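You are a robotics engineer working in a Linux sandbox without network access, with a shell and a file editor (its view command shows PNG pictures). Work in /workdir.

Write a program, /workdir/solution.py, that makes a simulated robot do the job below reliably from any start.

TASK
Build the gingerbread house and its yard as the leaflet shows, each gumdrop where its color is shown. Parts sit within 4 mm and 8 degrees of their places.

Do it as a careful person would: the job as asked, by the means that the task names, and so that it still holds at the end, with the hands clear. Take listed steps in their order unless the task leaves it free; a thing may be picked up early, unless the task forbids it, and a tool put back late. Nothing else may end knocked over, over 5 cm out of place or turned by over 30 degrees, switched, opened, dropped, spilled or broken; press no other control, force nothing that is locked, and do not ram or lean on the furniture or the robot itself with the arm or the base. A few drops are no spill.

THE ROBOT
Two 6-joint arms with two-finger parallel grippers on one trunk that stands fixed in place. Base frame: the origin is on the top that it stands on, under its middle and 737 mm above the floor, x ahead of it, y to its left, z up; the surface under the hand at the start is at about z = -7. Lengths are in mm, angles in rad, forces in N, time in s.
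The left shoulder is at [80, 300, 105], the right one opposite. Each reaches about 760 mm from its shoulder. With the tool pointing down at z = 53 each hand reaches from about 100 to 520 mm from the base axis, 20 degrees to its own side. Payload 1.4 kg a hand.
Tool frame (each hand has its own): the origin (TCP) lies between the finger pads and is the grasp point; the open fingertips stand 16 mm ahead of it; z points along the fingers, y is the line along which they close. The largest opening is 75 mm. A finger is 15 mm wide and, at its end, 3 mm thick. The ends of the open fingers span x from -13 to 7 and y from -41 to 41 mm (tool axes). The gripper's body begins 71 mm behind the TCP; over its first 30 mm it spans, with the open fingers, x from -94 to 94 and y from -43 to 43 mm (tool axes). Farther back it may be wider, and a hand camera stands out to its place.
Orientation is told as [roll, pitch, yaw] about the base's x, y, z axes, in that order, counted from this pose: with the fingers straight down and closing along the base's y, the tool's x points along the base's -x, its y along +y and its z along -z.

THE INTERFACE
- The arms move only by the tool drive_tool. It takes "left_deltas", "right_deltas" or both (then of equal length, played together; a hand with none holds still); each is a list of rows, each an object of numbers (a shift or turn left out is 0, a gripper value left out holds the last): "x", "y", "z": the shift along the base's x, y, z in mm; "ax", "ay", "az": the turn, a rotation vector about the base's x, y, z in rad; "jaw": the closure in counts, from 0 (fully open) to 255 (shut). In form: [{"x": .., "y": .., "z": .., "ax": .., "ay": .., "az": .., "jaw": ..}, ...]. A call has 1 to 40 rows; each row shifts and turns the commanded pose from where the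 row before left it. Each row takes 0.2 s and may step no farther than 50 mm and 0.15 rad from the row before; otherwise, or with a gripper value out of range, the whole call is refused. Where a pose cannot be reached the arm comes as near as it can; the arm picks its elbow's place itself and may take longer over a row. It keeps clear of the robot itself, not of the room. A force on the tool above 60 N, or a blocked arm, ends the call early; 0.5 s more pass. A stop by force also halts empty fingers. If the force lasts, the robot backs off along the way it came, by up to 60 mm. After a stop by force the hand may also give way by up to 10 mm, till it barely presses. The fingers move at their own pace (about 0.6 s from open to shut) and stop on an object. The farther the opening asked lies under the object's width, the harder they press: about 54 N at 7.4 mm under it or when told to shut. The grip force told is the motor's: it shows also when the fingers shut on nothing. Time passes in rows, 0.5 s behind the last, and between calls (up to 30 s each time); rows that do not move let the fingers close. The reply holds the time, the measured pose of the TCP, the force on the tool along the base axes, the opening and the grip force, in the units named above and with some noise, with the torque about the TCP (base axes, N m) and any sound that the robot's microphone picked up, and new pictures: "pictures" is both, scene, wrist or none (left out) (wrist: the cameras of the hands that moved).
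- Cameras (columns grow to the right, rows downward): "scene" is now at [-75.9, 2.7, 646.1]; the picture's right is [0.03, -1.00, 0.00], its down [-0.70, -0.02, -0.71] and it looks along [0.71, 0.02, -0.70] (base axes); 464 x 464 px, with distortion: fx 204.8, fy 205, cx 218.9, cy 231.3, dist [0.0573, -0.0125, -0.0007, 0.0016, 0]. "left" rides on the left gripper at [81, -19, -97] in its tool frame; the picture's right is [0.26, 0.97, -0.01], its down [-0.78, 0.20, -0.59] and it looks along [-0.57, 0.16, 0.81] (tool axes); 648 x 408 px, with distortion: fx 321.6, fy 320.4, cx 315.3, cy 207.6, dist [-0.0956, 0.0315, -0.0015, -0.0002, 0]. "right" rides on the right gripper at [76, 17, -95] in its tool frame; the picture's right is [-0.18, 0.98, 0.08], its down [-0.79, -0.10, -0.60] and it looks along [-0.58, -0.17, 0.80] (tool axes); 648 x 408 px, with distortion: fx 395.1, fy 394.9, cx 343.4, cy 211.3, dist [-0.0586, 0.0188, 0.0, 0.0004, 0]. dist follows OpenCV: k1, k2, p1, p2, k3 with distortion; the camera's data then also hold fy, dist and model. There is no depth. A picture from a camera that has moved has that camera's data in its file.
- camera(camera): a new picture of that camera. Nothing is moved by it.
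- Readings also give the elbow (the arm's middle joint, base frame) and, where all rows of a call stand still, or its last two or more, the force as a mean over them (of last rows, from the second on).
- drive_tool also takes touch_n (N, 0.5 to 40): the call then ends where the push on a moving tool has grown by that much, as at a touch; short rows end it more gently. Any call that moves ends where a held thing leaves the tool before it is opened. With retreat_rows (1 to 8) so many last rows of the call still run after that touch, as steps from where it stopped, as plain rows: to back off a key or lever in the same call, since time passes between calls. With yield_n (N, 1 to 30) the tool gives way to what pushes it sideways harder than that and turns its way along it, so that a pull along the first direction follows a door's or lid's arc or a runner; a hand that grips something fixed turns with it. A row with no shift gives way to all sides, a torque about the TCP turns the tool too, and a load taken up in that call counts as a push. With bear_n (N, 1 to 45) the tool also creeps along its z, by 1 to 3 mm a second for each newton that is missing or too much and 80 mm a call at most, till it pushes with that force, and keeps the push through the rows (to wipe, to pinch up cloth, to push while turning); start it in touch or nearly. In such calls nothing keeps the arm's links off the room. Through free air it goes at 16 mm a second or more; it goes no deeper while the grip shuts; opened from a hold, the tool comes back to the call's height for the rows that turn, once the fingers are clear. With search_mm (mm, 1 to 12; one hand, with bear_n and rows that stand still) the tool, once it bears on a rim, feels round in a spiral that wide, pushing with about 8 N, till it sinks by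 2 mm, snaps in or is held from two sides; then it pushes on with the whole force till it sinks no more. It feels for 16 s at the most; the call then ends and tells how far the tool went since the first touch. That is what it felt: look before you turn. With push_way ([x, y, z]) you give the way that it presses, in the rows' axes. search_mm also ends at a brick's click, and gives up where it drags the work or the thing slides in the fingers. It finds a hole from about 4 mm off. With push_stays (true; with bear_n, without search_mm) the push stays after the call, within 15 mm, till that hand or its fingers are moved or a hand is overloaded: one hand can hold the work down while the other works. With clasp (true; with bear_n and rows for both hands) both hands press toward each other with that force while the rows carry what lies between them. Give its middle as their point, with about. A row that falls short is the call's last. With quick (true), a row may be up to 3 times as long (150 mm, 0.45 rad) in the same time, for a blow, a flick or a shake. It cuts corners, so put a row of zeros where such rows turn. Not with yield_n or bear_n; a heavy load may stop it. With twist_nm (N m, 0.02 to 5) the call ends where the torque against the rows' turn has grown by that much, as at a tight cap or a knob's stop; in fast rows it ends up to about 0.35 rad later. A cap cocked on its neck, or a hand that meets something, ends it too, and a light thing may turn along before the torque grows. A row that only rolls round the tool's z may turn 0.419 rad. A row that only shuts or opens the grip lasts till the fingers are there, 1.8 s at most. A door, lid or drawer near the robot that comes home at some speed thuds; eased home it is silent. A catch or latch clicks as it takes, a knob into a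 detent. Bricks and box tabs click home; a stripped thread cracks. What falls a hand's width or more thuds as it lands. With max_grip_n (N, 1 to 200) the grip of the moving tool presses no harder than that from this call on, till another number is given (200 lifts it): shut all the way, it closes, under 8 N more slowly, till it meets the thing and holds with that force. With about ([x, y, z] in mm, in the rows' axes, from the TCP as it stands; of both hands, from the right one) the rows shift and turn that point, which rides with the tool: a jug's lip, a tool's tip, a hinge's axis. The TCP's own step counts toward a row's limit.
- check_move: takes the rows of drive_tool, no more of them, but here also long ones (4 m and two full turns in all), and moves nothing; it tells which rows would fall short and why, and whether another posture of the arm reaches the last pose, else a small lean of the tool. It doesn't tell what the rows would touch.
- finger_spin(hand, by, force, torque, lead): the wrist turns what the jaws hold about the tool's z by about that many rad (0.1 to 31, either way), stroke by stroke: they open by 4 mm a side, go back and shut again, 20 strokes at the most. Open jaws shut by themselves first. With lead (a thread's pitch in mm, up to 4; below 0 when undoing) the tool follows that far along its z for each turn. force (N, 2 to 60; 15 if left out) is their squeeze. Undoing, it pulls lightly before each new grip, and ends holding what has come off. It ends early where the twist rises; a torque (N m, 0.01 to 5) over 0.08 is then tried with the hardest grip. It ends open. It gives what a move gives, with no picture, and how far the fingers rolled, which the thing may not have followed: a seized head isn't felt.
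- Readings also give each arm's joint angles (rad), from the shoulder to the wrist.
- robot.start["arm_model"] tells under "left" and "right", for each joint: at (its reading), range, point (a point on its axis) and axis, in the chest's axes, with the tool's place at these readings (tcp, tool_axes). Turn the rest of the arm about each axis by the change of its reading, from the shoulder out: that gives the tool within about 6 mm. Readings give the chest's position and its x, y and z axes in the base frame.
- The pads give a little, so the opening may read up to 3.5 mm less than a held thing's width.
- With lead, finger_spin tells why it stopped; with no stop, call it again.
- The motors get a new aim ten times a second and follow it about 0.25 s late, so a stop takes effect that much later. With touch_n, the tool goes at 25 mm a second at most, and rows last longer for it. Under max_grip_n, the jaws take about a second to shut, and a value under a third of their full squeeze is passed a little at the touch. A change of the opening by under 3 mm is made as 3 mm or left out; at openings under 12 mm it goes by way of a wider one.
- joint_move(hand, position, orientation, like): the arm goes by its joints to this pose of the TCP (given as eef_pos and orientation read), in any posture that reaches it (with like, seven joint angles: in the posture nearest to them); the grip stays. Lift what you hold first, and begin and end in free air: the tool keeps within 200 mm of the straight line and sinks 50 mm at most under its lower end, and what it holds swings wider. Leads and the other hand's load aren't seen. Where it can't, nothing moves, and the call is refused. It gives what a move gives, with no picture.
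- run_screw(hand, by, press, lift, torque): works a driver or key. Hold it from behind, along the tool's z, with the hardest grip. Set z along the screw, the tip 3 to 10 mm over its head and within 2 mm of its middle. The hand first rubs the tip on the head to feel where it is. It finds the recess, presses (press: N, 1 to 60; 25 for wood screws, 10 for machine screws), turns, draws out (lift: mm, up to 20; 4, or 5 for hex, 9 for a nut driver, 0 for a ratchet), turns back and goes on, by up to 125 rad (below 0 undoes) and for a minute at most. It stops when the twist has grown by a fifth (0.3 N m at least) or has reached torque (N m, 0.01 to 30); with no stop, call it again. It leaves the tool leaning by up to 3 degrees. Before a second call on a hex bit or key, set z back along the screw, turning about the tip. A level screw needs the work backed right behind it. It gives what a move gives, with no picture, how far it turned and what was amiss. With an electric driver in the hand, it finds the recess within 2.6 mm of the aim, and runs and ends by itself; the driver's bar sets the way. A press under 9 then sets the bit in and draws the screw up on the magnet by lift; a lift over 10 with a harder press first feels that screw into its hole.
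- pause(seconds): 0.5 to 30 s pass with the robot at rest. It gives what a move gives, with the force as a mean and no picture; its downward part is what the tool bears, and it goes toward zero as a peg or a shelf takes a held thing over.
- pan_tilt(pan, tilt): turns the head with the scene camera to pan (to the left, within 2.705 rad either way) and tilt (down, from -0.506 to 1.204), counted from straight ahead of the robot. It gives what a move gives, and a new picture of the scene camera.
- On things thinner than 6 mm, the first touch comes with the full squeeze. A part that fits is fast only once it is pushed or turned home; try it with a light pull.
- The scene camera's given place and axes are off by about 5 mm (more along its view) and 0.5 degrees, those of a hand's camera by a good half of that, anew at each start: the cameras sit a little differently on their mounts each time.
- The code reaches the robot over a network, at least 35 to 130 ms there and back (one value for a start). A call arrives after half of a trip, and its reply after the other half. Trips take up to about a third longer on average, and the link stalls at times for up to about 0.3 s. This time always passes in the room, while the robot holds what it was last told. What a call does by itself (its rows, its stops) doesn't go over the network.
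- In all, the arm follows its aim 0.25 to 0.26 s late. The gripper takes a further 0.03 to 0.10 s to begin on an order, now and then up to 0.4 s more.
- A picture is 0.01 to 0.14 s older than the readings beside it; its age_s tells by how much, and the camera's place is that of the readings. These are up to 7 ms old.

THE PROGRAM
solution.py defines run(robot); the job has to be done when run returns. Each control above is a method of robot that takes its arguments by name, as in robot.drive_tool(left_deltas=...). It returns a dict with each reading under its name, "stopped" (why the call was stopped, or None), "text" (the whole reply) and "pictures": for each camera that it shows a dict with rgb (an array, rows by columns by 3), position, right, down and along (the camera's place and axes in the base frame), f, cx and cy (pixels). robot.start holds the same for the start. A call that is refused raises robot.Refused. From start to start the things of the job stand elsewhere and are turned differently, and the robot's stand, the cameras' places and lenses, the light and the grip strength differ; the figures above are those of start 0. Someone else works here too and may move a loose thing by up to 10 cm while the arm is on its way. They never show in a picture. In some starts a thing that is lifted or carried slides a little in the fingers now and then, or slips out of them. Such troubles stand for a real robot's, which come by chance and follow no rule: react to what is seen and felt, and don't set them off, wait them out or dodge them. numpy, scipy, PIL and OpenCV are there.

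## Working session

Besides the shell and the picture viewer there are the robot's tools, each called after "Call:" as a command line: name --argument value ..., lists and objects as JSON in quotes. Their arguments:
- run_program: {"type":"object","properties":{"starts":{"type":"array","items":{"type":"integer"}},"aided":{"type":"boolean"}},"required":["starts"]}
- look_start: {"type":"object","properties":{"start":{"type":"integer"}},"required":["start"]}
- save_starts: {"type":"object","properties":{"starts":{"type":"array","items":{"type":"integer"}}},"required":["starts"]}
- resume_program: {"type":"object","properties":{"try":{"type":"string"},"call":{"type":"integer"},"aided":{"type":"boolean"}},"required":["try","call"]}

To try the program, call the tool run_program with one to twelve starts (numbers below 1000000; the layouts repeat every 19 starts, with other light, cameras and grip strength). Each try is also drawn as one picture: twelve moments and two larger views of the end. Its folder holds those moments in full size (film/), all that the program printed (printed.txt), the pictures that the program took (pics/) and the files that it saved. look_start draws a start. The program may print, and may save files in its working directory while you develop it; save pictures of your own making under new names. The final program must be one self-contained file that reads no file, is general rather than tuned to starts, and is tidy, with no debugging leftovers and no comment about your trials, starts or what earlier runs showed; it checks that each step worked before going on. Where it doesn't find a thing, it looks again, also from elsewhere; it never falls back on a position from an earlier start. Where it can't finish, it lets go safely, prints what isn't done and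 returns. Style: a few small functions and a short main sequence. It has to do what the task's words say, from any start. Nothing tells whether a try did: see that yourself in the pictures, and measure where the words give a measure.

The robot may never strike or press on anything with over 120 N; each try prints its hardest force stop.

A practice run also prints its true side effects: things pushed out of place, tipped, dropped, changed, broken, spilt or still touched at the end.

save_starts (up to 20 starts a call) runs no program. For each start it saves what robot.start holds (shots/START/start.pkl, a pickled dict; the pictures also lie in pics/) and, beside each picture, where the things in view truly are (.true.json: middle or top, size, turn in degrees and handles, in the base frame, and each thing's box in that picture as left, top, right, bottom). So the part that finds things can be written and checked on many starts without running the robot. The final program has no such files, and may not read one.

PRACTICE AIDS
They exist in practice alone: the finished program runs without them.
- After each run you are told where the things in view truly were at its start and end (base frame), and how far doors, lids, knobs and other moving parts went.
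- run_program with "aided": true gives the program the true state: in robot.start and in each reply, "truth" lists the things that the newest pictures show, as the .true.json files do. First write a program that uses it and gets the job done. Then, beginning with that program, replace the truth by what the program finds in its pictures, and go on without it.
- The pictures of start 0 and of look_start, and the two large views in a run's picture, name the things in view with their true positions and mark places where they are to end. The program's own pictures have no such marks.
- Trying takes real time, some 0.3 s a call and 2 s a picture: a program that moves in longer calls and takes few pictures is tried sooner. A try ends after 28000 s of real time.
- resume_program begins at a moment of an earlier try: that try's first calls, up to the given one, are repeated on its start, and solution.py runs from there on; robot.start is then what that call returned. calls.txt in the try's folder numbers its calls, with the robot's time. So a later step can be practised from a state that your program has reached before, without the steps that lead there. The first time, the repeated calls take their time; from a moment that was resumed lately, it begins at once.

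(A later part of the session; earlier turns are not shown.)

```bash
cd /workdir && cat src/70_plan.py src/75_goals.py src/50_arm.py
```

```text
# ---------------------------------------------------------------- planning how to hold a part

# Points of a finger's pad in the tool's frame, the share by which the fingers open, and a cost for holding a part so.
PADS = np.array([(-3, 0, 5, 1, 0), (-2, 0, 9, 1, 0.1), (-1.5, 0, 12, 1, 0.3), (-1.5, 0, 14, 1, 0.7), (2.5, 0, 13.5, 1, 0.8),
                 (-6.5, 0, 13.5, 1, 0.8), (-1.5, 0, 14, 0.6, 1.1), (3.5, 0, 14.5, 0.6, 1.5), (-7, 0, 14.5, 0.6, 1.5)])
BACKED_OFF = pose(np.outer((0, 12, 24, 32, 40), -Z))


class Holds:
    """All the ways in which the fingers can hold one kind of part.

    A pinch is: its point, the way across the part (degrees about z, from x, and out of level),
    the width there, how much wider the fingers may open, and a cost. The entry is the depth of the part's seat."""

    def __init__(self, symmetry, force, entry, pinches):
        self.symmetries, self.force, self.entry = turned(Z, np.arange(symmetry) * 2 * np.pi / symmetry), force, entry
        flips = (-90, 90) if symmetry == 2 else [90]
        pinch, pad, flip, tilt = np.int32(grid(range(len(pinches)), range(len(PADS)), flips, range(-180, 180, 10))).T
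        pinches, pads = np.array(pinches, float)[pinch], PADS[pad]
        across, slant, self.widths, wider, costs = pinches.T[3:]
        turns = turned(Z, np.radians(across + flip)) @ turned(X, np.radians(slant)) @ turned(Y, np.radians(tilt))
        self.tools = pose(pinches[:, :3]) @ turns @ FINGERS_DOWN @ pose(-pads[:, :3])
        self.openings, self.costs = self.widths + wider * pads[:, 3], costs + pads[:, 4]


def faces(*points):
    return [(0, y, z, 0, 0, 6, 11, y / 60) for y, z in points]


def top_and_bottom(height, x=0, slant=90):
    return [(x, 0, height / 2, 0, side * slant, height, 8, 8.5 - slant / 20) for side in (1, -1)]


HOLDS = {GABLE: Holds(2, 13, 8, faces((0, 88), (20, 76), (53, 50)) + [(0, 53.15, 46, 90, 0, 21.1, 4, 4)]),
         WALL: Holds(2, 13, 42, faces((0, 56), (15, 56)) + [(0, 51.05, 22, 90, 0, 13.5, 4, 4)] + top_and_bottom(63.6)),
         FENCE: Holds(2, 13, 8, faces((0, 20), (13.65, 20)) + [(0, 0, 18, 90, 0, 63.6, 8, 4)] + top_and_bottom(30.8)),
         TREE: Holds(2, 13, 8, faces((0, 52), (0, 42)) + [(0, 0, 33, 90, 0, 32.6, 10, 4)]),
         ROOF: Holds(2, 6, 7, [(0, 0, 13, across, 0, 18.2, 11, 0) for across in range(0, 180, 15)] + [(0, 0, 3, 90, 0, 53.8, 10, 8)]),
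         RIDGE: Holds(2, 9, 11, [(x, 0, 6, 90, 0, 21, 10, x / 60) for x in (0, 20)] + top_and_bottom(8.7, 20)),
         CHIMNEY: Holds(24, 3, 12, [(0, 0, z, 0, 0, 18.7, 11, 0) for z in (24, 30)]),
         PUMPKIN: Holds(24, 2.5, 5, [(0, 0, 10.5, 0, slant, 28, 10, abs(slant) / 12) for slant in (0, -15, 15)]),
         **dict.fromkeys(GUMDROPS.values(), Holds(24, 2, 5, [(0, 0, 10, 0, 0, 15.5, 10, 0)] + top_and_bottom(18.5, slant=74)))}


def backed_off(arm, tool):
    """The pose from which the hand comes in to a hold; it lies nearer where the arm is at its limits."""
    poses = tool @ BACKED_OFF
    return poses[2 + (arm.reach(poses[3:])[1] > 0.03).sum()]


class Site:
    """What it costs one arm to take hold of a part, or to let go of it, at one pose."""

    def __init__(self, bench, arm, part, frame):
        self.arm, self.holds, self.things = arm, HOLDS[part.shape], bench.scenery(part)
        self.frames, lifts = frame @ self.holds.symmetries, pose(np.outer(np.arange(25, 121, 5), Z))
        self.lift = lifts[clearance(self.things, carry(lifts @ frame, part.shape.skin[:300, :3]), 0, 10).argmax()]
        base = carry(frame, part.shape.edges[:, :3])[:, 2].min()
        if base < ground(frame[:3, 3]) + 6:
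            self.things.append(Thing(Block((-25, -25, -20), (25, 25, 0)), pose((*frame[:2, 3], base))))
        self.things.append(Thing(part.shape, frame))
        tools = self.frames @ self.holds.tools[:, None]
        self.costs, downward = np.full(tools.shape[:2], np.inf), tools[..., 2, 2] < -0.25
        joints, margins = arm.reach(self.passages(tools[downward]))
        self.costs[downward] = (barred(margins[:, :-1].min(1) < 0.025) + 0.03 / margins.min(1).clip(0.025)
                                + 1 + tools[downward][:, 2, 2] + arm.reluctance(joints[:, 1]))
        self.checked = np.isinf(self.costs)

    def passages(self, tools):
        """The poses that the hand passes on its way in and out."""
        lifted = [sized(self.lift, share) @ tools for share in (0.4, 1)]
        return np.stack([tools @ back for back in BACKED_OFF[:3]] + lifted + [tools @ BACKED_OFF[-1]], 1)

    def full_costs(self, rows):
        """The least cost of each of these holds, with what it adds that things stand near or in the camera's way."""
        which, turns = np.nonzero(~self.checked[rows])
        if len(which):
            joints = self.arm.joints_for(self.passages(self.frames[turns] @ self.holds.tools[rows[which]]))
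            openings = np.c_[self.holds.openings, self.holds.widths + 1][rows[which]].repeat((joints.shape[1], 1), 1)
            centres, radii = self.arm.balls(np.hstack([joints, joints[:, :1]]), openings)
            gaps = np.minimum(clearance(self.things[:-1], centres[..., 3:, :], 1.25 * radii[3:], 8).min(1),
                              clearance(self.things[-1:], centres[:, :3], radii, 8).min(1) * 2)
            gaps = np.minimum(gaps, self.arm.gap_to_robot(joints, openings[:, :1]).min(1) / 3 - 1)
            self.costs[rows[which], turns] += barred(gaps < -1) + np.interp(gaps, (-1, 0.5, 1.5, 3, 8), (7, 1.5, 0.65, 0.25, 0))
            eyes = (self.arm.frames(joints[:, 1])[:, 6] @ self.arm.mount)[:, :3, 3]
            sight = np.linspace(self.things[-1].middle + 10 * Z, eyes, 12, axis=1)[:, 1:]
            self.costs[rows[which], turns] += ramp(clearance(self.things[:-1], sight, 0, 10), 9, 3)
            self.checked[rows] = True
        return self.costs[rows].min(1)


def plan_leg(start, end):
    """The best hold for taking a part from one site to another; its cost is infinite if there is none."""
    holds = start.holds
    rough = start.costs.min(1) + end.costs.min(1)
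    best, cost = cheapest(holds.costs + rough, lambda rows: start.full_costs(rows) + end.full_costs(rows) - rough[rows])
    if best is None:
        return SimpleNamespace(cost=cost)
    turn = holds.symmetries[start.costs[best].argmin()]
    return SimpleNamespace(arm=start.arm, hold=turn @ holds.tools[best], width=holds.widths[best], opening=holds.openings[best],
                           end=end.frames[end.costs[best].argmin()] @ inv(turn), lifts=(start.lift, end.lift), cost=cost)


def stages(bench, part, count=600):
    """Poses in which the part can stand on a free, level spot beside the cake board; the freest come first."""
    spots = RANDOM.uniform((-200, -400, 0), (180, 400, 0), (count, 3))
    frames = pose(spots + np.outer(ground(spots), Z)) @ turned(Z, RANDOM.uniform(0, 2 * np.pi, count))
    under = ground(carry(frames, grid(*zip(part.shape.low - 12, part.shape.high + 12))))
    gaps = clearance(bench.scenery(part)[2:], carry(frames, part.shape.skin[:150, :3]), 0, 40)
    usable = (np.ptp(under, axis=1) == 0) & (gaps > 12)
    return frames[usable][np.argsort((abs(spots[:, 1]) / 12 - under[:, 0] / 2 - gaps + RANDOM.uniform(0, 30, count))[usable])]


def grounded(shape, frame):
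    """The pose, shifted so that the shape rests on the origin."""
    return pose(-carry(frame, shape.middle)[0] * (X + Y) - carry(frame, shape.edges[:, :3]).min(0) * Z) @ frame


def righting(part):
    """The least turn, as a rotation vector, that brings a part to stand or to lie flat."""
    ups = (part.pose @ HOLDS[part.shape].symmetries @ inv(part.shape.stances[:2, None]))[..., :3, 2].reshape(-1, 3)
    up = ups[ups[:, 2].argmax()]
    return unit(np.cross(up, Z)) * np.arccos(up[2].clip(-1, 1))


def plan_move(bench, part, goal):
    """The next leg of a part's way: to its goal or, where that is awkward, to a spot where it can be taken anew.

    A gumdrop that lies is set down leaning, so that it tips onto its base. Where no whole way is found,
    a part is set down nearer to a stance, and the way goes on from how it then rests."""
    def sites(frame):
        return [Site(bench, arm, part, frame) for arm in bench.arms]

    def best_leg(starts, ends):
        return min(map(plan_leg, starts, ends), key=lambda leg: leg.cost)

    starts, ends, spots = sites(part.pose), sites(goal), stages(bench, part)
    stance = min(part.shape.stances[:2], key=lambda each: abs(each[2, 2] - part.pose[2, 2]))
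    lies = stance[2, 2] < 0.5
    lean = pose(4 * Z, 0.5 * Y) if lies and part.shape in GUMDROPS.values() else np.eye(4)
    # Detours: how the part is set down, how it then rests, where it goes next (if not to its goal), and a cost.
    detours = [(stage @ lean, stage, None, 0) for stage in spots[:30] if part.shape is not CHIMNEY]
    if lies:
        detours += [(stage @ stance, stage @ stance, stage @ lean if lean[2, 3] else None, 3) for stage in spots[:20]]
    best = best_leg(starts, ends)
    least = best.cost - 1
    for tried, (down, rest, onward, extra) in enumerate(detours):
        if least < 1.5 + 0.25 * tried:
            break
        middles = sites(rest)
        later = best_leg(middles, ends if onward is None else sites(onward)).cost + extra
        if later < least:
            first = best_leg(starts, middles if np.allclose(down, rest) else sites(down))
            if first.cost + later < least:
                best, least = first, first.cost + later
    for share, stage in zip(np.linspace(1, 0, 60), itertools.cycle(spots)):
        if np.isfinite(best.cost):
            return best
        turn = pose(turn=RANDOM.normal(share * righting(part), 0.15))
        best = best_leg(starts, sites(stage @ grounded(part.shape, turn @ part.pose)))
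    raise Trouble(f"no hand can take the {part.shape.name} to its place")


def places(colours):
    """The places to be filled, in the leaflet's order; a place gets its part once that sits there."""
    def at(x, y, z=0.0):
        return pose((x, y, z))

    sides = (1, -1)
    goals = ([(GABLE, at(x, 0)) for x in GABLE_X]
             + [(WALL, at(HOUSE_X, side * 38.85) @ turned(Z, np.pi / 2)) for side in sides[::-1]]
             + [(ROOF, at(HOUSE_X, side * 32.6, 76) @ turned(X, side * np.radians(-42))) for side in sides]
             + [(RIDGE, at(HOUSE_X, 0, 96.1)), (CHIMNEY, at(HOUSE_X, 0, 93.6))]
             + [(kind, at(x, side * y)) for kind, (x, y) in ((FENCE, FENCE_AT), (TREE, TREE_AT)) for side in sides]
             + [(PUMPKIN, at(*PUMPKIN_AT))] + [(GUMDROPS[colour], at(*spot)) for colour, spot in zip(colours, GUMDROPS_AT)])
    return [SimpleNamespace(kind=kind, goal=goal, part=None, done=False, tries=0) for kind, goal in goals]


# ---------------------------------------------------------------- an arm

# Cross-sections of a finger in the tool's frame: z, the two ends in x, and the thickness.
FINGER = np.array([(16, 5, -8, 2.8), (0, 6, -23, 4.8), (-22, 7, -44, 11.5), (-36, 7.5, -62, 16.5),
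                   (-48, 8, -92, 21), (-62, 8, -94, 23)])
PALM = grid((4, -94), (-42, 42), (-63, -100))
PARKED = np.array([0.15, -0.3, -0.05, -0.3, 0, 0])
MOST_TRIM = np.repeat((9, 0.06), 3)
LOOSENED = "the held thing left the tool"


def finger_balls():
    """Balls (x, y, z, radius) that fill a finger whose pad lies at y = 0."""
    balls, z = [], 14.4
    while z > -62:
        rear, front, thickness = (np.interp(-z, -FINGER[:, 0], column) for column in FINGER.T[1:])
        radius = thickness / 2
        count = int((rear - front - thickness) / (radius + 2)) + 2
        balls += [(x, radius, z, radius) for x in np.linspace(rear - radius, front + radius, count)]
        z -= radius + 2.5
    return np.array(balls)


FINGER_BALLS = finger_balls()
GUARDS = [Thing(Block(low, high)) for low, high in GUARDED]
LINK_BALLS = {1: grid([0], [0], np.arange(0, 265, 44), [42]),
              2: np.linspace((20, 0, 60, 44), (245, 0, 60, 44), 6),
              3: np.array([(0, 0, -37, 48), (0, 0, -74, 48), (50, 0, -70, 52)]),
              6: np.r_[grid((-14, -34, -56, -76), (-26, -9, 9, 26), [-80], [21]), grid([-44], [0], (-112, -140), [34])]}


class Arm:
    """One arm: its calibration against the cake board, its readings and its moves."""

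    def __init__(self, robot, side, cake_pose):
        self.robot, self.side, self.reply = robot, side, robot.start
        self.parked = PARKED * (1 if side == "left" else (-1, 1, 1, 1, 1, 1))
        self.shoulder = pose(robot.start["chest position"] + robot.start["arm_model"][side]["point"][0] * (X + Y))
        self.aim = self.tool_reading()
        self.joints = self.meant = self.joints_read(self.aim)
        self.play, self.trimmed = 0.0, np.zeros(6)
        self.given_mount = inv(self.aim) @ View(robot.start["pictures"][side]).reading
        self.given_base = inv(cake_pose @ turned(Y, 0.017))
        self.sightings, self.failed = [], []
        self.held, self.grip, self.width = None, np.eye(4), 0.0
        self.cast, self.backdrop = np.zeros(3), None
        self.adopt(np.zeros(7), np.zeros(18))

    def adopt(self, shared, own):
        """Take over the errors that both arms share (cake pose, scale) and its own (base, camera, joints)."""
        self.shared, self.own, self.per_mm, self.offsets = shared, own, 1 / (1 + shared[6]), own[12:]
        self.base = pose(shared[:3], shared[3:6]) @ self.given_base @ pose(own[:3], own[3:6]) @ self.shoulder
        self.mount = sized(self.given_mount @ pose(own[6:9], own[9:12]), self.per_mm)

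    def tool_reading(self):
        turn = Rotation.from_euler("xyz", self.reply[self.side + "_orientation"]).as_rotvec()
        return pose(self.reply[self.side + "_eef_pos"], turn) @ FINGERS_DOWN

    def joints_read(self, reading):
        return joint_angles(inv(self.shoulder) @ reading)[0]

    def frames(self, joints):
        """Where the joints and the tool truly are at these readings."""
        return sized(self.base @ link_frames(joints + self.offsets + sag(joints)), self.per_mm)

    def reach(self, tools):
        """About which readings put the tool at these poses, and the margin to the arm's limits there."""
        joints, margin = joint_angles(inv(self.base) @ sized(tools, 1 / self.per_mm))
        joints = joints - self.offsets
        limits = np.minimum(joints - JOINT_RANGE[0], JOINT_RANGE[1] - joints).min(-1)
        return joints, np.minimum(np.minimum(margin + 0.1, limits), joints[..., 2] + 1.1)

    def reluctance(self, joints):
        """A cost for postures that are like those in which something has just gone wrong."""
        return sum(2 * np.exp(-((joints - each) ** 2).sum(-1) / 0.4) for each in self.failed)

    def joints_for(self, tools):
        joints = self.reach(tools)[0]
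        return joints - sag(joints)

    def balls(self, joints, opening, as_read=False):
        """Centres and radii of balls that fill the arm."""
        frames = sized(self.shoulder @ link_frames(joints), self.per_mm) if as_read else self.frames(joints)
        camera = np.linspace((*(self.mount[:3, 3] - 14 * self.mount[:3, 2]) / self.per_mm, 25), (0, 0, -115, 10), 4)
        groups = [(frames[..., link, :, :], balls) for link, balls in (*LINK_BALLS.items(), (6, camera))]
        for side in (1, -1):
            pad = frames[..., 6, :, :] @ pose(np.multiply.outer(side * self.per_mm * opening / 2, Y))
            groups.append((pad, FINGER_BALLS * (1, side, 1, 1)))
        return (np.concatenate([carry(frame, balls[:, :3] * self.per_mm) for frame, balls in groups], -2),
                np.concatenate([balls[:, 3] * self.per_mm for _, balls in groups]))

    def stand(self):
        """The trunk and this arm's foot."""
        frame = sized(self.base @ inv(self.shoulder), self.per_mm)
        return [Thing(Block(*box * self.per_mm), frame) for box in (*TRUNK, *FOOT + self.shoulder[1, 3] * Y)]

    def gap_to_robot(self, joints, opening):
        """How near the arm comes to itself or to the robot's body, as the robot reckons it: by the bare readings."""
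        centres, radii = (each / self.per_mm for each in self.balls(joints, opening, as_read=True))
        hand_to_upper_arm = norm(centres[..., 16:38, None, :] - centres[..., None, :7, :], axis=-1) - radii[16:38, None] - radii[:7]
        return np.minimum(hand_to_upper_arm.min((-1, -2)), clearance(GUARDS, centres[..., 3:, :], radii[3:], 30))

    def body(self, joints):
        """Balls that fill the arm and what it holds."""
        centres, radii = self.balls(joints, self.opening)
        if self.held:
            load = carry(self.frames(joints)[..., 6, :, :] @ self.grip, self.held.shape.skin[:150, :3])
            return np.concatenate([centres, load], -2), np.pad(radii, (0, load.shape[-2]), constant_values=2)
        return centres, radii

    def as_thing(self, joints, swell=1.0):
        centres, radii = self.balls(joints, self.opening)
        return Thing(Balls(centres, swell * radii))

    def hulls(self):
        """Corners of convex bodies that make up the hand and the forearm as they stand now."""
        frames = self.frames(self.true_joints)
        for side in (1, -1):
            sections = [grid(ends, side * (self.opening / 2 + np.array([0, thick])), [z]) for z, *ends, thick in FINGER]
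            yield from (carry(frames[6], np.r_[pair] * self.per_mm) for pair in zip(sections, sections[1:]))
        yield carry(frames[6], PALM * self.per_mm)
        for link, balls in LINK_BALLS.items():
            yield from (carry(frames[link], ball[:3] + ball[3] * unit(grid(*[(-1, 0, 1)] * 3))) for ball in balls if ball[3] > 30)

    @property
    def true_joints(self):
        return self.joints - self.play * np.eye(6)[0]

    @property
    def tool(self):
        return self.frames(self.true_joints)[6]

    @property
    def opening(self):
        return self.reply[self.side + "_opening"]

    @property
    def grip_force(self):
        return self.reply[self.side + "_grip_force"]

    def note(self, reading):
        joints = self.joints_read(reading)
        self.play = np.clip(self.play + joints[0] - self.joints[0], -SHOULDER_PLAY, SHOULDER_PLAY)
        self.joints = joints
        if self.held:
            self.held.pose = self.tool @ self.grip

    def add_sighting(self, view, information):
        doubt = inv(information / 2 + 1e-6 * np.eye(6)) + np.diag([0.3] * 3 + [0.001] * 3) ** 2
        self.sightings.append((view.joints, view.pose, np.linalg.cholesky(inv(doubt)).T))

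    def misfits(self):
        """By how many standard deviations the calibration misses each measured camera pose."""
        if not self.sightings:
            return np.zeros(0)
        joints, measured, roots = map(np.array, zip(*self.sightings))
        return np.einsum("nij,nj->ni", roots, twist(inv(measured) @ self.frames(joints)[:, 6] @ self.mount)).ravel()

    def picture(self):
        view = View(self.robot.camera(camera=self.side)["pictures"][self.side])
        self.note(view.reading @ inv(self.given_mount))
        view.arm, view.joints, view.pose = self, self.true_joints, self.tool @ self.mount
        view.cast, view.backdrop = self.cast, self.backdrop
        return view

    def send(self, rows):
        """Play rows of drive_tool; gives the reason if the arm was stopped or fell short."""
        for first in range(0, len(rows), 40):
            before = self.opening
            self.reply = self.robot.drive_tool(**{self.side + "_deltas": rows[first:first + 40]})
            self.note(self.tool_reading())
            stop = self.reply["stopped"] or next((words for words in ("out of reach", "short by") if words in self.reply["text"]), "")
            if stop:
                self.aim, self.trimmed = self.tool_reading(), np.zeros(6)
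            if self.held and (self.grip_force < 0.4 or LOOSENED in stop and self.grip_force > 30 and self.opening < before - 0.3):
                part, self.held = self.held, None
                raise Trouble(f"the {part.shape.name} slipped out of the fingers")
            if stop:
                return stop
        return ""

    def rows_for(self, path):
        """Rows that take the joints through a path, leading each by as much as its friction holds it back."""
        lead, leads = np.zeros(6), []
        for change in np.diff(np.r_[[self.true_joints], path], axis=0):
            lead = (lead + 3 * change).clip(-FRICTION_LAG, FRICTION_LAG)
            leads.append(lead)
        aims = np.r_[[self.aim], self.shoulder @ link_frames(path + leads)[:, 6]]
        return [dict(zip(("x", "y", "z", "ax", "ay", "az"), map(float, step))) for step in step_between(aims[:-1], aims[1:])], aims[-1]

    def follow(self, path):
        """Go through a path, and on from where a light grip has ended the call; False if the arm was stopped."""
        self.meant = path[-1]
        for _ in range(8):
            rows, self.aim = self.rows_for(path)
            stop = self.send(rows + [{}])
            if LOOSENED not in stop:
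                break
            path = path[norm(path - self.joints, axis=1).argmin():]
        return not stop

    def trim(self, share):
        """Make up in later moves for a share of what the arm now lies off the place that was meant."""
        meant, reached = self.shoulder @ link_frames(np.array([self.meant, self.true_joints]))[:, 6]
        trimmed = (self.trimmed + share * step_between(meant, reached)).clip(-MOST_TRIM, MOST_TRIM)
        self.aim, self.trimmed = stepped(self.aim, trimmed - self.trimmed), trimmed

    def swing_through(self, stops, pace=1.0):
        """Go through these readings along straight lines in joint space, easing in and out of each."""
        path = [self.joints]
        for stop in stops:
            tools = link_frames(np.linspace(path[-1], stop, 13))[:, 6]
            steps = step_between(tools[:-1], tools[1:]) * 12
            rows = int(max(norm(steps[:, :3], axis=1).max() / 29, norm(steps[:, 3:], axis=1).max() / 0.09) / pace) + 2
            path.extend(path[-1] + np.outer(0.5 - 0.5 * np.cos(np.pi * np.arange(1, rows + 1) / rows), stop - path[-1]))
        return self.follow(np.array(path[1:]))

    def slide_to(self, tool, stride=8.0):
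        """Take the tool to a pose along a straight line."""
        start = self.tool
        step = step_between(start, tool)
        rows = int(max(norm(step[:3]) / stride, norm(step[3:]) / 0.06)) + 1
        return self.follow(self.joints_for(stepped(start, np.linspace(0, step, rows + 1)[1:])))

    def settle(self, tool, tolerance=0.7):
        """Slide to a pose, and make up for the joints' softness till the readings agree with it."""
        for _ in range(5):
            stopped = not self.slide_to(tool)
            miss = norm(step_between(self.tool, tool) * (1, 1, 0.8, 30, 30, 30))
            if stopped or miss > 8:
                raise Trouble(f"the {self.side} hand doesn't get to its place")
            self.trim(0.3 if miss < 1.5 else 0.6)
            if miss < tolerance or self.reply[self.side + "_wrist_force"][2] > 3:
                break

    def relieve(self):
        """Rise till the fingertips bear on nothing; else they would stick there and then snap shut."""
        for _ in range(6):
            self.send([{}] * 4)
            if self.reply[self.side + "_mean force"][2] < 1.2:
                break
            self.trimmed[2] -= 1.5
            self.send([{"z": 1.5}])

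    def set_jaws(self, opening):
        self.send([{"jaw": float(np.clip(255 * (1 - opening / 75), 0, 255))}])

    def squeeze(self, width, force):
        """Shut the fingers a little farther each time, till they press a part of this width with about this force.

        The jaws go by whole millimetres, and would add three if they were left short of what is asked."""
        aim = width / self.per_mm - 0.7 - force / 7
        for _ in range(5):
            aim = self.opening - round(self.opening - aim)
            self.set_jaws(aim + 0.28)
            if self.grip_force >= min(force - 0.7, 9):
                return self.opening * self.per_mm < width + 2.5
            self.set_jaws(max(self.opening + 4, 13))
            aim -= 0.8
        return False


SHARED_SIGMA = np.r_[[15] * 3, 0.01, 0.01, 0.05, 0.04]
OWN_SIGMA = np.r_[10, 6, 4, [0.005] * 3, [3] * 3, [0.005] * 3, 0.015, 0.01, 0.015, [0.04] * 3]


def calibrate(arms):
    """Fit the cake's pose, the kit's scale and both arms' errors to the camera poses measured so far."""
    def misfit(errors):
        for arm, own in zip(arms, errors[7:].reshape(2, -1)):
            arm.adopt(errors[:7], own)
        return np.concatenate([arm.misfits() for arm in arms])

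    errors, sigma = np.r_[arms[0].shared, arms[0].own, arms[1].own], np.r_[SHARED_SIGMA, OWN_SIGMA, OWN_SIGMA]
    for _ in range(2):
        now = misfit(errors)
        slopes = np.transpose([misfit(errors + step) - now for step in np.diag(sigma * 1e-3)]) / (sigma * 1e-3)
        wanted, weights = slopes @ errors - now, np.ones(len(now))
        for _ in range(6):
            errors = solve(slopes, wanted, weights, sigma)[0]
            weights = (1 / (1 + ((slopes @ errors - wanted).reshape(-1, 6) ** 2).mean(1) / 3)).repeat(6)
    return np.sqrt((misfit(errors).reshape(-1, 6) ** 2).mean(1))
```

```bash
cd /workdir && grep -n "yellow" runs/036_start53/log.txt | head -40; awk '/^\[9[0-4][0-9]\]/' runs/036_start53/log.txt | cut -c1-220; cat tmp/tr.py; cat tmp/tt.py
```

```text
209:[912] INSPECT yellow gumdrop [-141.4 -357.   -10.5] moved 1.3 tilt 92 q0.70 m0.76
214:[940] Trying again: the fingers missed the yellow gumdrop.
248:[963] INSPECT yellow gumdrop [-141.3 -359.8  -13.9] moved 4.5 tilt 87 q0.65 m0.62
259:[1023] INSPECT yellow gumdrop [  10.6 -336.5   -3.2] moved 16.8 tilt 92 q0.45 m0.71
260:[1025] INSPECT yellow gumdrop [  10.4 -336.6   -3.1] moved 0.2 tilt 92 q0.41 m0.70
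271:[1074] INSPECT yellow gumdrop [-148.7  157.4  -12.4] moved 7.3 tilt 92 q0.30 m0.41
272:[1076] INSPECT yellow gumdrop [-147.9  158.7   -9.4] moved 3.3 tilt 0 q0.34 m0.35
273:[1078] INSPECT yellow gumdrop [-147.6  158.6   -9.8] moved 0.5 tilt 0 q0.36 m0.42
277:[1099] Trying again: the fingers missed the yellow gumdrop.
311:[1142] FOUND 17 pictures 285 yellow gumdrop [-149.1  161.5   -8.8]
313:[1149] INSPECT yellow gumdrop [-148.   162.2   -8.6] moved 1.4 tilt 0 q0.32 m0.30
314:[1151] INSPECT yellow gumdrop [-148.   162.2   -9.4] moved 0.8 tilt 0 q0.35 m0.30
315:[1153] INSPECT yellow gumdrop [-148.1  162.3   -9.4] moved 0.1 tilt 0 q0.35 m0.34
323:[1187]   SITS yellow gumdrop True [0.6 0.3 0.9] tilt 0.1 yaw 29.8
369:[1252]   SITS yellow gumdrop True [-0.2  0.4 -1.4] tilt 0.2 yaw 29.8
[901]    lower -0.1,-0.8,1.3/0 -0.0,-0.3,-1.4/0
[905]    judge 2 (0.3 0.2 -1.6 | -0.2 -0.2 0.0) q0.61 m0.55
[905]   SITS green gumdrop True [ 0.3 -0.  -0.9] tilt 0.5 yaw 0.0
[908] cake r q0.64 (0.6 0.1 0.0 | 0.0 -0.0 0.1) trim (1.5 -1.4 -1.0 | 1.0 1.5 -0.1) (0.3 -1.0 -1.3 | -0.7 0.3 -0.0)
[912] INSPECT yellow gumdrop [-141.4 -357.   -10.5] moved 1.3 tilt 92 q0.70 m0.76
[912]   PLAN right cost 5.7 to [-167.3 -101.5  -11.8] hold [-12.8   7.4   8.3] tilts 34 23
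[916]    judge 1 (-0.4 0.1 0.0 | 0.0 -0.0 -0.0) q0.43 m0.28
[931]   STOP right stopped in row 1 (right hand): the held thing left the tool; the commanded pose is now the measured one ['stopped in row 1 (right hand): the held thing left the tool; the commanded pose is now the meas
[938]    grip False w15.6 14.8/0.8 14.0/0.2 13.2/0.1 12.0/0.0 11.0/0.0
[940] Trying again: the fingers missed the yellow gumdrop.
[943] cake l q0.50 (0.8 -1.1 0.0 | -0.0 0.0 0.1) trim (1.1 -1.5 -1.9 | 0.9 1.5 -0.2) (-0.3 0.0 0.1 | 0.1 -0.0 0.1)
import sys,pickle,numpy as np
np.set_printoptions(precision=1,suppress=True,linewidth=200)
D=pickle.load(open(f'/workdir/runs/{sys.argv[1]}/shots.pkl','rb')); side=sys.argv[2]; a,b=map(int,sys.argv[3:5]); name=sys.argv[5] if len(sys.argv)>5 else None
T={s['call']:s for s in D[0]}
for n in range(a,b+1):
    c,tag,kw,r=D[5][n-1]
    if c=='camera': print(n,c,kw,[(t['centre'],t['tilt']) for t in T[n]['truth'] or [] if name and name in t['name']])
    elif c=='drive_tool': print(n,'%.1f'%r['time'],np.array(r[side+'_eef_pos']),np.array(r[side+'_wrist_force']),r[side+'_opening'],r[side+'_grip_force'],(r['stopped'] or '')[:60])
import sys; sys.path[:0]=['dev','tmp']
from off import *
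for run in sys.argv[2:]:
    D=pickle.load(open(f'runs/{run}/shots.pkl','rb')); S=D[0]; F=trueframe(S); seen=set(); print(run)
    for s in S:
        for t in s['truth'] or []:
            if sys.argv[1] in t['name']:
                k=(tuple(np.round(np.array(t['centre'])/1.5)),round(t['tilt']/2))
                if k not in seen and not s['tag'].startswith('cake'): seen.add(k); print('  ',s['call'],s['tag'],F(t['centre']),t['tilt'],t['yaw'])
```

```bash
cd /workdir && export OMP_NUM_THREADS=1; python3 tmp/tr.py 036_start53 right 912 945 "yellow"; python3 tmp/tt.py yellow 036_start53; sed -n 248,330p runs/036_start53/log.txt | cut -c1-200 | grep -v "judge\|cake "; ls runs/036_start53; tail -30 runs/036_start53/printed.txt
```

```text
912 camera {'camera': 'right'} [([151.0, -372.0, 2.0], 92)]
913 1848.8 [ 208.6 -348.8   54. ] [-0.6 -0.3 -0.3] 21.8 0.1 
914 1854.3 [ 167.  -396.    50.3] [ 0.4 -0.1  0.7] 21.8 0.0 
915 1855.4 [ 165.8 -393.5   48.4] [ 0.6 -0.6 -0.4] 21.8 0.1 
916 camera {'camera': 'right'} [([151.0, -372.0, 2.0], 92)]
917 1857.0 [ 158.6 -386.5   32.9] [ 0.3  0.5 -0.1] 21.8 0.1 
918 1858.2 [ 156.3 -382.3   26.4] [0.3 0.2 0.2] 21.8 0.1 
919 1859.4 [ 154.5 -378.8   20.7] [-0.1 -0.7 -1.1] 21.8 0.1 
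920 1860.5 [ 153.7 -378.7   19.6] [ 0.4 -0.9  2.9] 21.6 0.0 
921 1861.5 [ 154.  -378.3   19.5] [-0.1 -1.4  4. ] 21.6 0.0 
922 1863.0 [ 153.9 -378.3   19.5] [ 0.  -0.5  3.1] 21.6 0.0 
923 1863.8 [ 153.9 -378.3   19.6] [ 1.4 -1.8  2.6] 21.6 0.2 
924 1865.2 [ 153.9 -378.3   19.6] [ 1.3 -1.8  2.8] 21.6 0.0 
925 1866.1 [ 153.9 -378.3   19.6] [ 0.5 -0.9  1.9] 21.6 0.0 
926 1867.5 [ 153.9 -378.3   19.6] [-0.7 -1.2  1.7] 21.6 0.0 
927 1868.4 [ 153.7 -377.9   20. ] [ 0.2 -1.  -0.8] 21.8 0.0 
928 1869.8 [ 153.7 -377.9   20. ] [-0.3  0.3  0.1] 21.8 0.0 
929 1870.8 [ 153.7 -377.7   20.4] [-0.4 -1.   0.3] 14.8 0.8 
930 1872.2 [ 154.2 -377.4   20.1] [-0.5  1.1 -0.7] 18.8 0.1 
931 1873.2 [ 154.2 -376.8   20.1] [ 0.4 -0.8  0.2] 14.0 0.2 stopped in row 1 (right hand): the held thing left the tool;
932 1874.0 [ 154.  -377.    20.1] [-1.1 -0.1 -0.7] 18.0 0.0 
933 1875.0 [ 153.9 -377.    20.1] [ 0.2 -0.6 -0.9] 13.2 0.1 
934 1875.9 [ 153.9 -377.    20.1] [-0.4  0.1 -0.5] 17.2 0.0 
935 1876.9 [ 153.9 -377.    20.1] [-0.5 -0.1  0.5] 12.0 0.0 
936 1877.8 [ 153.9 -377.    20.1] [ 0.1  1.1 -0.8] 16.0 0.0 
937 1878.6 [ 153.9 -377.    20.1] [ 0.   0.  -0.3] 11.0 0.0 
938 1880.0 [ 153.9 -377.    20.1] [ 0.2 -0.2  0.1] 15.2 0.0 
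939 1880.8 [ 153.9 -377.    20.1] [0.2 0.2 0. ] 21.2 0.2 
940 1883.0 [ 166.8 -395.7   52.3] [ 0.5 -0.2 -1.1] 21.2 0.0 
941 1891.1 [ 318.1 -338.7  279.8] [-0.2 -0.1 -0.7] 21.2 0.0 
942 1896.0 [ 318.2 -338.5  279.8] [ 0.1 -0.3  0.9] 21.2 0.0 
943 camera {'camera': 'left'} [([151.0, -375.0, 0.0], 91)]
944 1900.3 [ 318.2 -338.5  279.8] [0.  0.2 0.5] 21.2 0.0 
945 camera {'camera': 'left'} [([151.0, -375.0, 0.0], 91)]
036_start53
   50 survey [-142.25 -357.97  -12.27] 92 85.0
   943 follow [-142.28 -360.95  -14.26] 91 93.0
   984 put yellow gumdrop [  -3.88 -341.44   28.49] 33 -86.0
   991 put yellow gumdrop [  -2.87 -339.46    8.61] 32 -83.0
   996 put yellow gumdrop [  -0.86 -337.49    9.6 ] 32 -83.0
   1004 put yellow gumdrop [  11.07 -337.61   -3.32] 91 -108.0
   1043 put yellow gumdrop [-150.08  156.14   16.56] 28 11.0
   1048 put yellow gumdrop [-148.07  159.11   -5.31] 28 11.0
   1055 put yellow gumdrop [-147.11  155.12  -10.28] 0 16.0
   1102 follow [-148.08  158.11  -10.28] 0 19.0
   1174 put yellow gumdrop [-87.84  15.34  34.46] 0 -3.0
   1177 put yellow gumdrop [-87.83  16.33  17.56] 0 -3.0
   1186 put yellow gumdrop [-85.85  16.31   8.61] 0 -3.0
[963] INSPECT yellow gumdrop [-141.3 -359.8  -13.9] moved 4.5 tilt 87 q0.65 m0.62
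[963]   PLAN right cost 12.6 to [  -8.4 -336.8   -4. ] hold [-13.5   3.1  11.9] tilts 21 49
[977]    grip True w18.6 18.6/2.7
[985]    held 2 (-2.5 -1.5 0.9 | -1.9 1.6 -2.7) q0.38 m0.57
[992]    held 2 (-0.7 -0.4 0.3 | -0.0 0.0 -0.0) q0.32 m0.54
[997]    held 2 (-0.7 -0.4 0.4 | -0.0 -0.0 0.0) q0.35 m0.54
[1001]    lower 0.1,-0.4,5.8/0 1.0,0.6,2.1/0 1.3,0.2,1.9/4
[1016]    grip False w18.6 17.6/0.1 16.6/0.0 15.6/0.0 14.6/0.1 13.6/0.1
[1023] INSPECT yellow gumdrop [  10.6 -336.5   -3.2] moved 16.8 tilt 92 q0.45 m0.71
[1025] INSPECT yellow gumdrop [  10.4 -336.6   -3.1] moved 0.2 tilt 92 q0.41 m0.70
[1025]   PLAN right cost 2.4 to [-148.7  153.9  -16. ] hold [-14.9   0.    8.5] tilts 22 41
[1036]   STOP right stopped in row 1 (right hand): the held thing left the tool; the commanded pose is now the measured one ['stopped in row 1 (right hand): the held thing left the tool; the commanded
[1036]    grip True w15.6 14.8/1.6
[1044]    held 2 (-0.1 -2.5 4.3 | 0.1 0.0 -0.0) q0.37 m0.10
[1049]    held 2 (-0.1 -0.5 -0.2 | 0.1 -0.0 0.0) q0.34 m-0.12
[1052]    lower 0.4,0.7,5.2/0 0.1,1.2,3.6/1
[1067]    grip False w15.6 14.8/0.1 14.0/0.1 12.8/0.1 12.0/0.0 10.8/0.1
[1074] INSPECT yellow gumdrop [-148.7  157.4  -12.4] moved 7.3 tilt 92 q0.30 m0.41
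[1076] INSPECT yellow gumdrop [-147.9  158.7   -9.4] moved 3.3 tilt 0 q0.34 m0.35
[1078] INSPECT yellow gumdrop [-147.6  158.6   -9.8] moved 0.5 tilt 0 q0.36 m0.42
[1078]   PLAN left cost 1.1 to [-84.8  19.2   0. ] hold [ 0.   1.5 24. ] tilts 0 0
[1097]    grip False w15.6 14.0/0.0 13.2/0.1 12.0/0.0 11.0/0.1 10.2/0.8
[1099] Trying again: the fingers missed the yellow gumdrop.
[1111]   SITS gable True [-0.2  0.3  0.2] tilt 0.2 yaw 0.2
[1111]   SITS gable True [0.4 0.6 0.4] tilt 1.0 yaw -0.3
[1111]   SITS wall True [-0.2  1.  -0.2] tilt 0.8 yaw 0.4
[1111]   SITS wall True [ 0.3 -0.1  0. ] tilt 0.4 yaw -0.4
[1111]   SITS roof True [ 2.1  1.3 -0.1] tilt 0.8 yaw -0.3
[1111]   SITS roof True [0.4 0.1 0.3] tilt 0.9 yaw -0.3
[1111]   SITS ridge True [ 0.3  1.7 -0.3] tilt 0.5 yaw -0.7
[1115] INSPECT chimney [ 30.3   2.  112.8] moved 0.2 tilt 2 q0.50 m0.46
[1115]   SITS chimney True [ 1.4  2.  -1.5] tilt 1.7 yaw -74.4
[1115]   SITS fence True [ 0.5  0.  -0.8] tilt 1.2 yaw -0.3
[1115]   SITS fence True [ 0.5 -0.3 -0.2] tilt 1.2 yaw 0.3
[1115]   SITS tree True [ 0.1 -0.6 -0.4] tilt 1.0 yaw -1.4
[1115]   SITS tree True [ 1.2  1.1 -0.4] tilt 1.0 yaw -2.5
[1115]   SITS pumpkin True [ 0.1  0.4 -0.6] tilt 0.3 yaw -74.9
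[1115]   SITS red gumdrop True [ 0.6  0.1 -0.1] tilt 0.2 yaw 59.8
[1115]   SITS green gumdrop True [ 0.9  0.7 -0.7] tilt 0.4 yaw 0.0
[1142] FOUND 17 pictures 285 yellow gumdrop [-149.1  161.5   -8.8]
[1149] INSPECT yellow gumdrop [-148.   162.2   -8.6] moved 1.4 tilt 0 q0.32 m0.30
[1151] INSPECT yellow gumdrop [-148.   162.2   -9.4] moved 0.8 tilt 0 q0.35 m0.30
[1153] INSPECT yellow gumdrop [-148.1  162.3   -9.4] moved 0.1 tilt 0 q0.35 m0.34
[1153]   PLAN left cost 1.2 to [-84.8  19.2   0. ] hold [ 1.5 -0.  24. ] tilts 0 0
[1168]    grip True w15.6 14.2/0.1 13.2/0.9 12.6/2.4
[1175]    held 2 (-0.4 -0.3 1.7 | -0.0 0.0 0.0) q0.26 m-0.37
[1178]    held 2 (-0.0 -0.1 -0.2 | -0.0 -0.0 0.0) q0.21 m-0.59
[1183]    lower 0.1,0.4,3.5/1 0.8,0.3,0.1/0
[1187]   SITS yellow gumdrop True [0.6 0.3 0.9] tilt 0.1 yaw 29.8
[1194] INSPECT purple gumdrop [  69.4 -439.5   -8.3] moved 2.5 tilt 0 q0.67 m0.84
[1194]   PLAN right cost 1.2 to [-84.8 -19.2   0. ] hold [-1.3 -0.8 24. ] tilts 0 0
[1209]   STOP right stopped in row 1 (right hand): the held thing left the tool; the commanded pose is now the measured one ['stopped in row 1 (right hand): the held thing left the tool; the commanded
[1209]    grip True w15.6 15.2/0.6 14.4/2.1
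[1218]    held 2 (-1.2 0.9 -0.1 | 0.0 0.0 -0.0) q0.51 m0.62
calls.txt
film
film.png
log.txt
pics
printed.txt
shots.pkl
solution.py
[572] Trying again: the right arm has no free way.
[940] Trying again: the fingers missed the yellow gumdrop.
[1253] The house and its yard are built.
```

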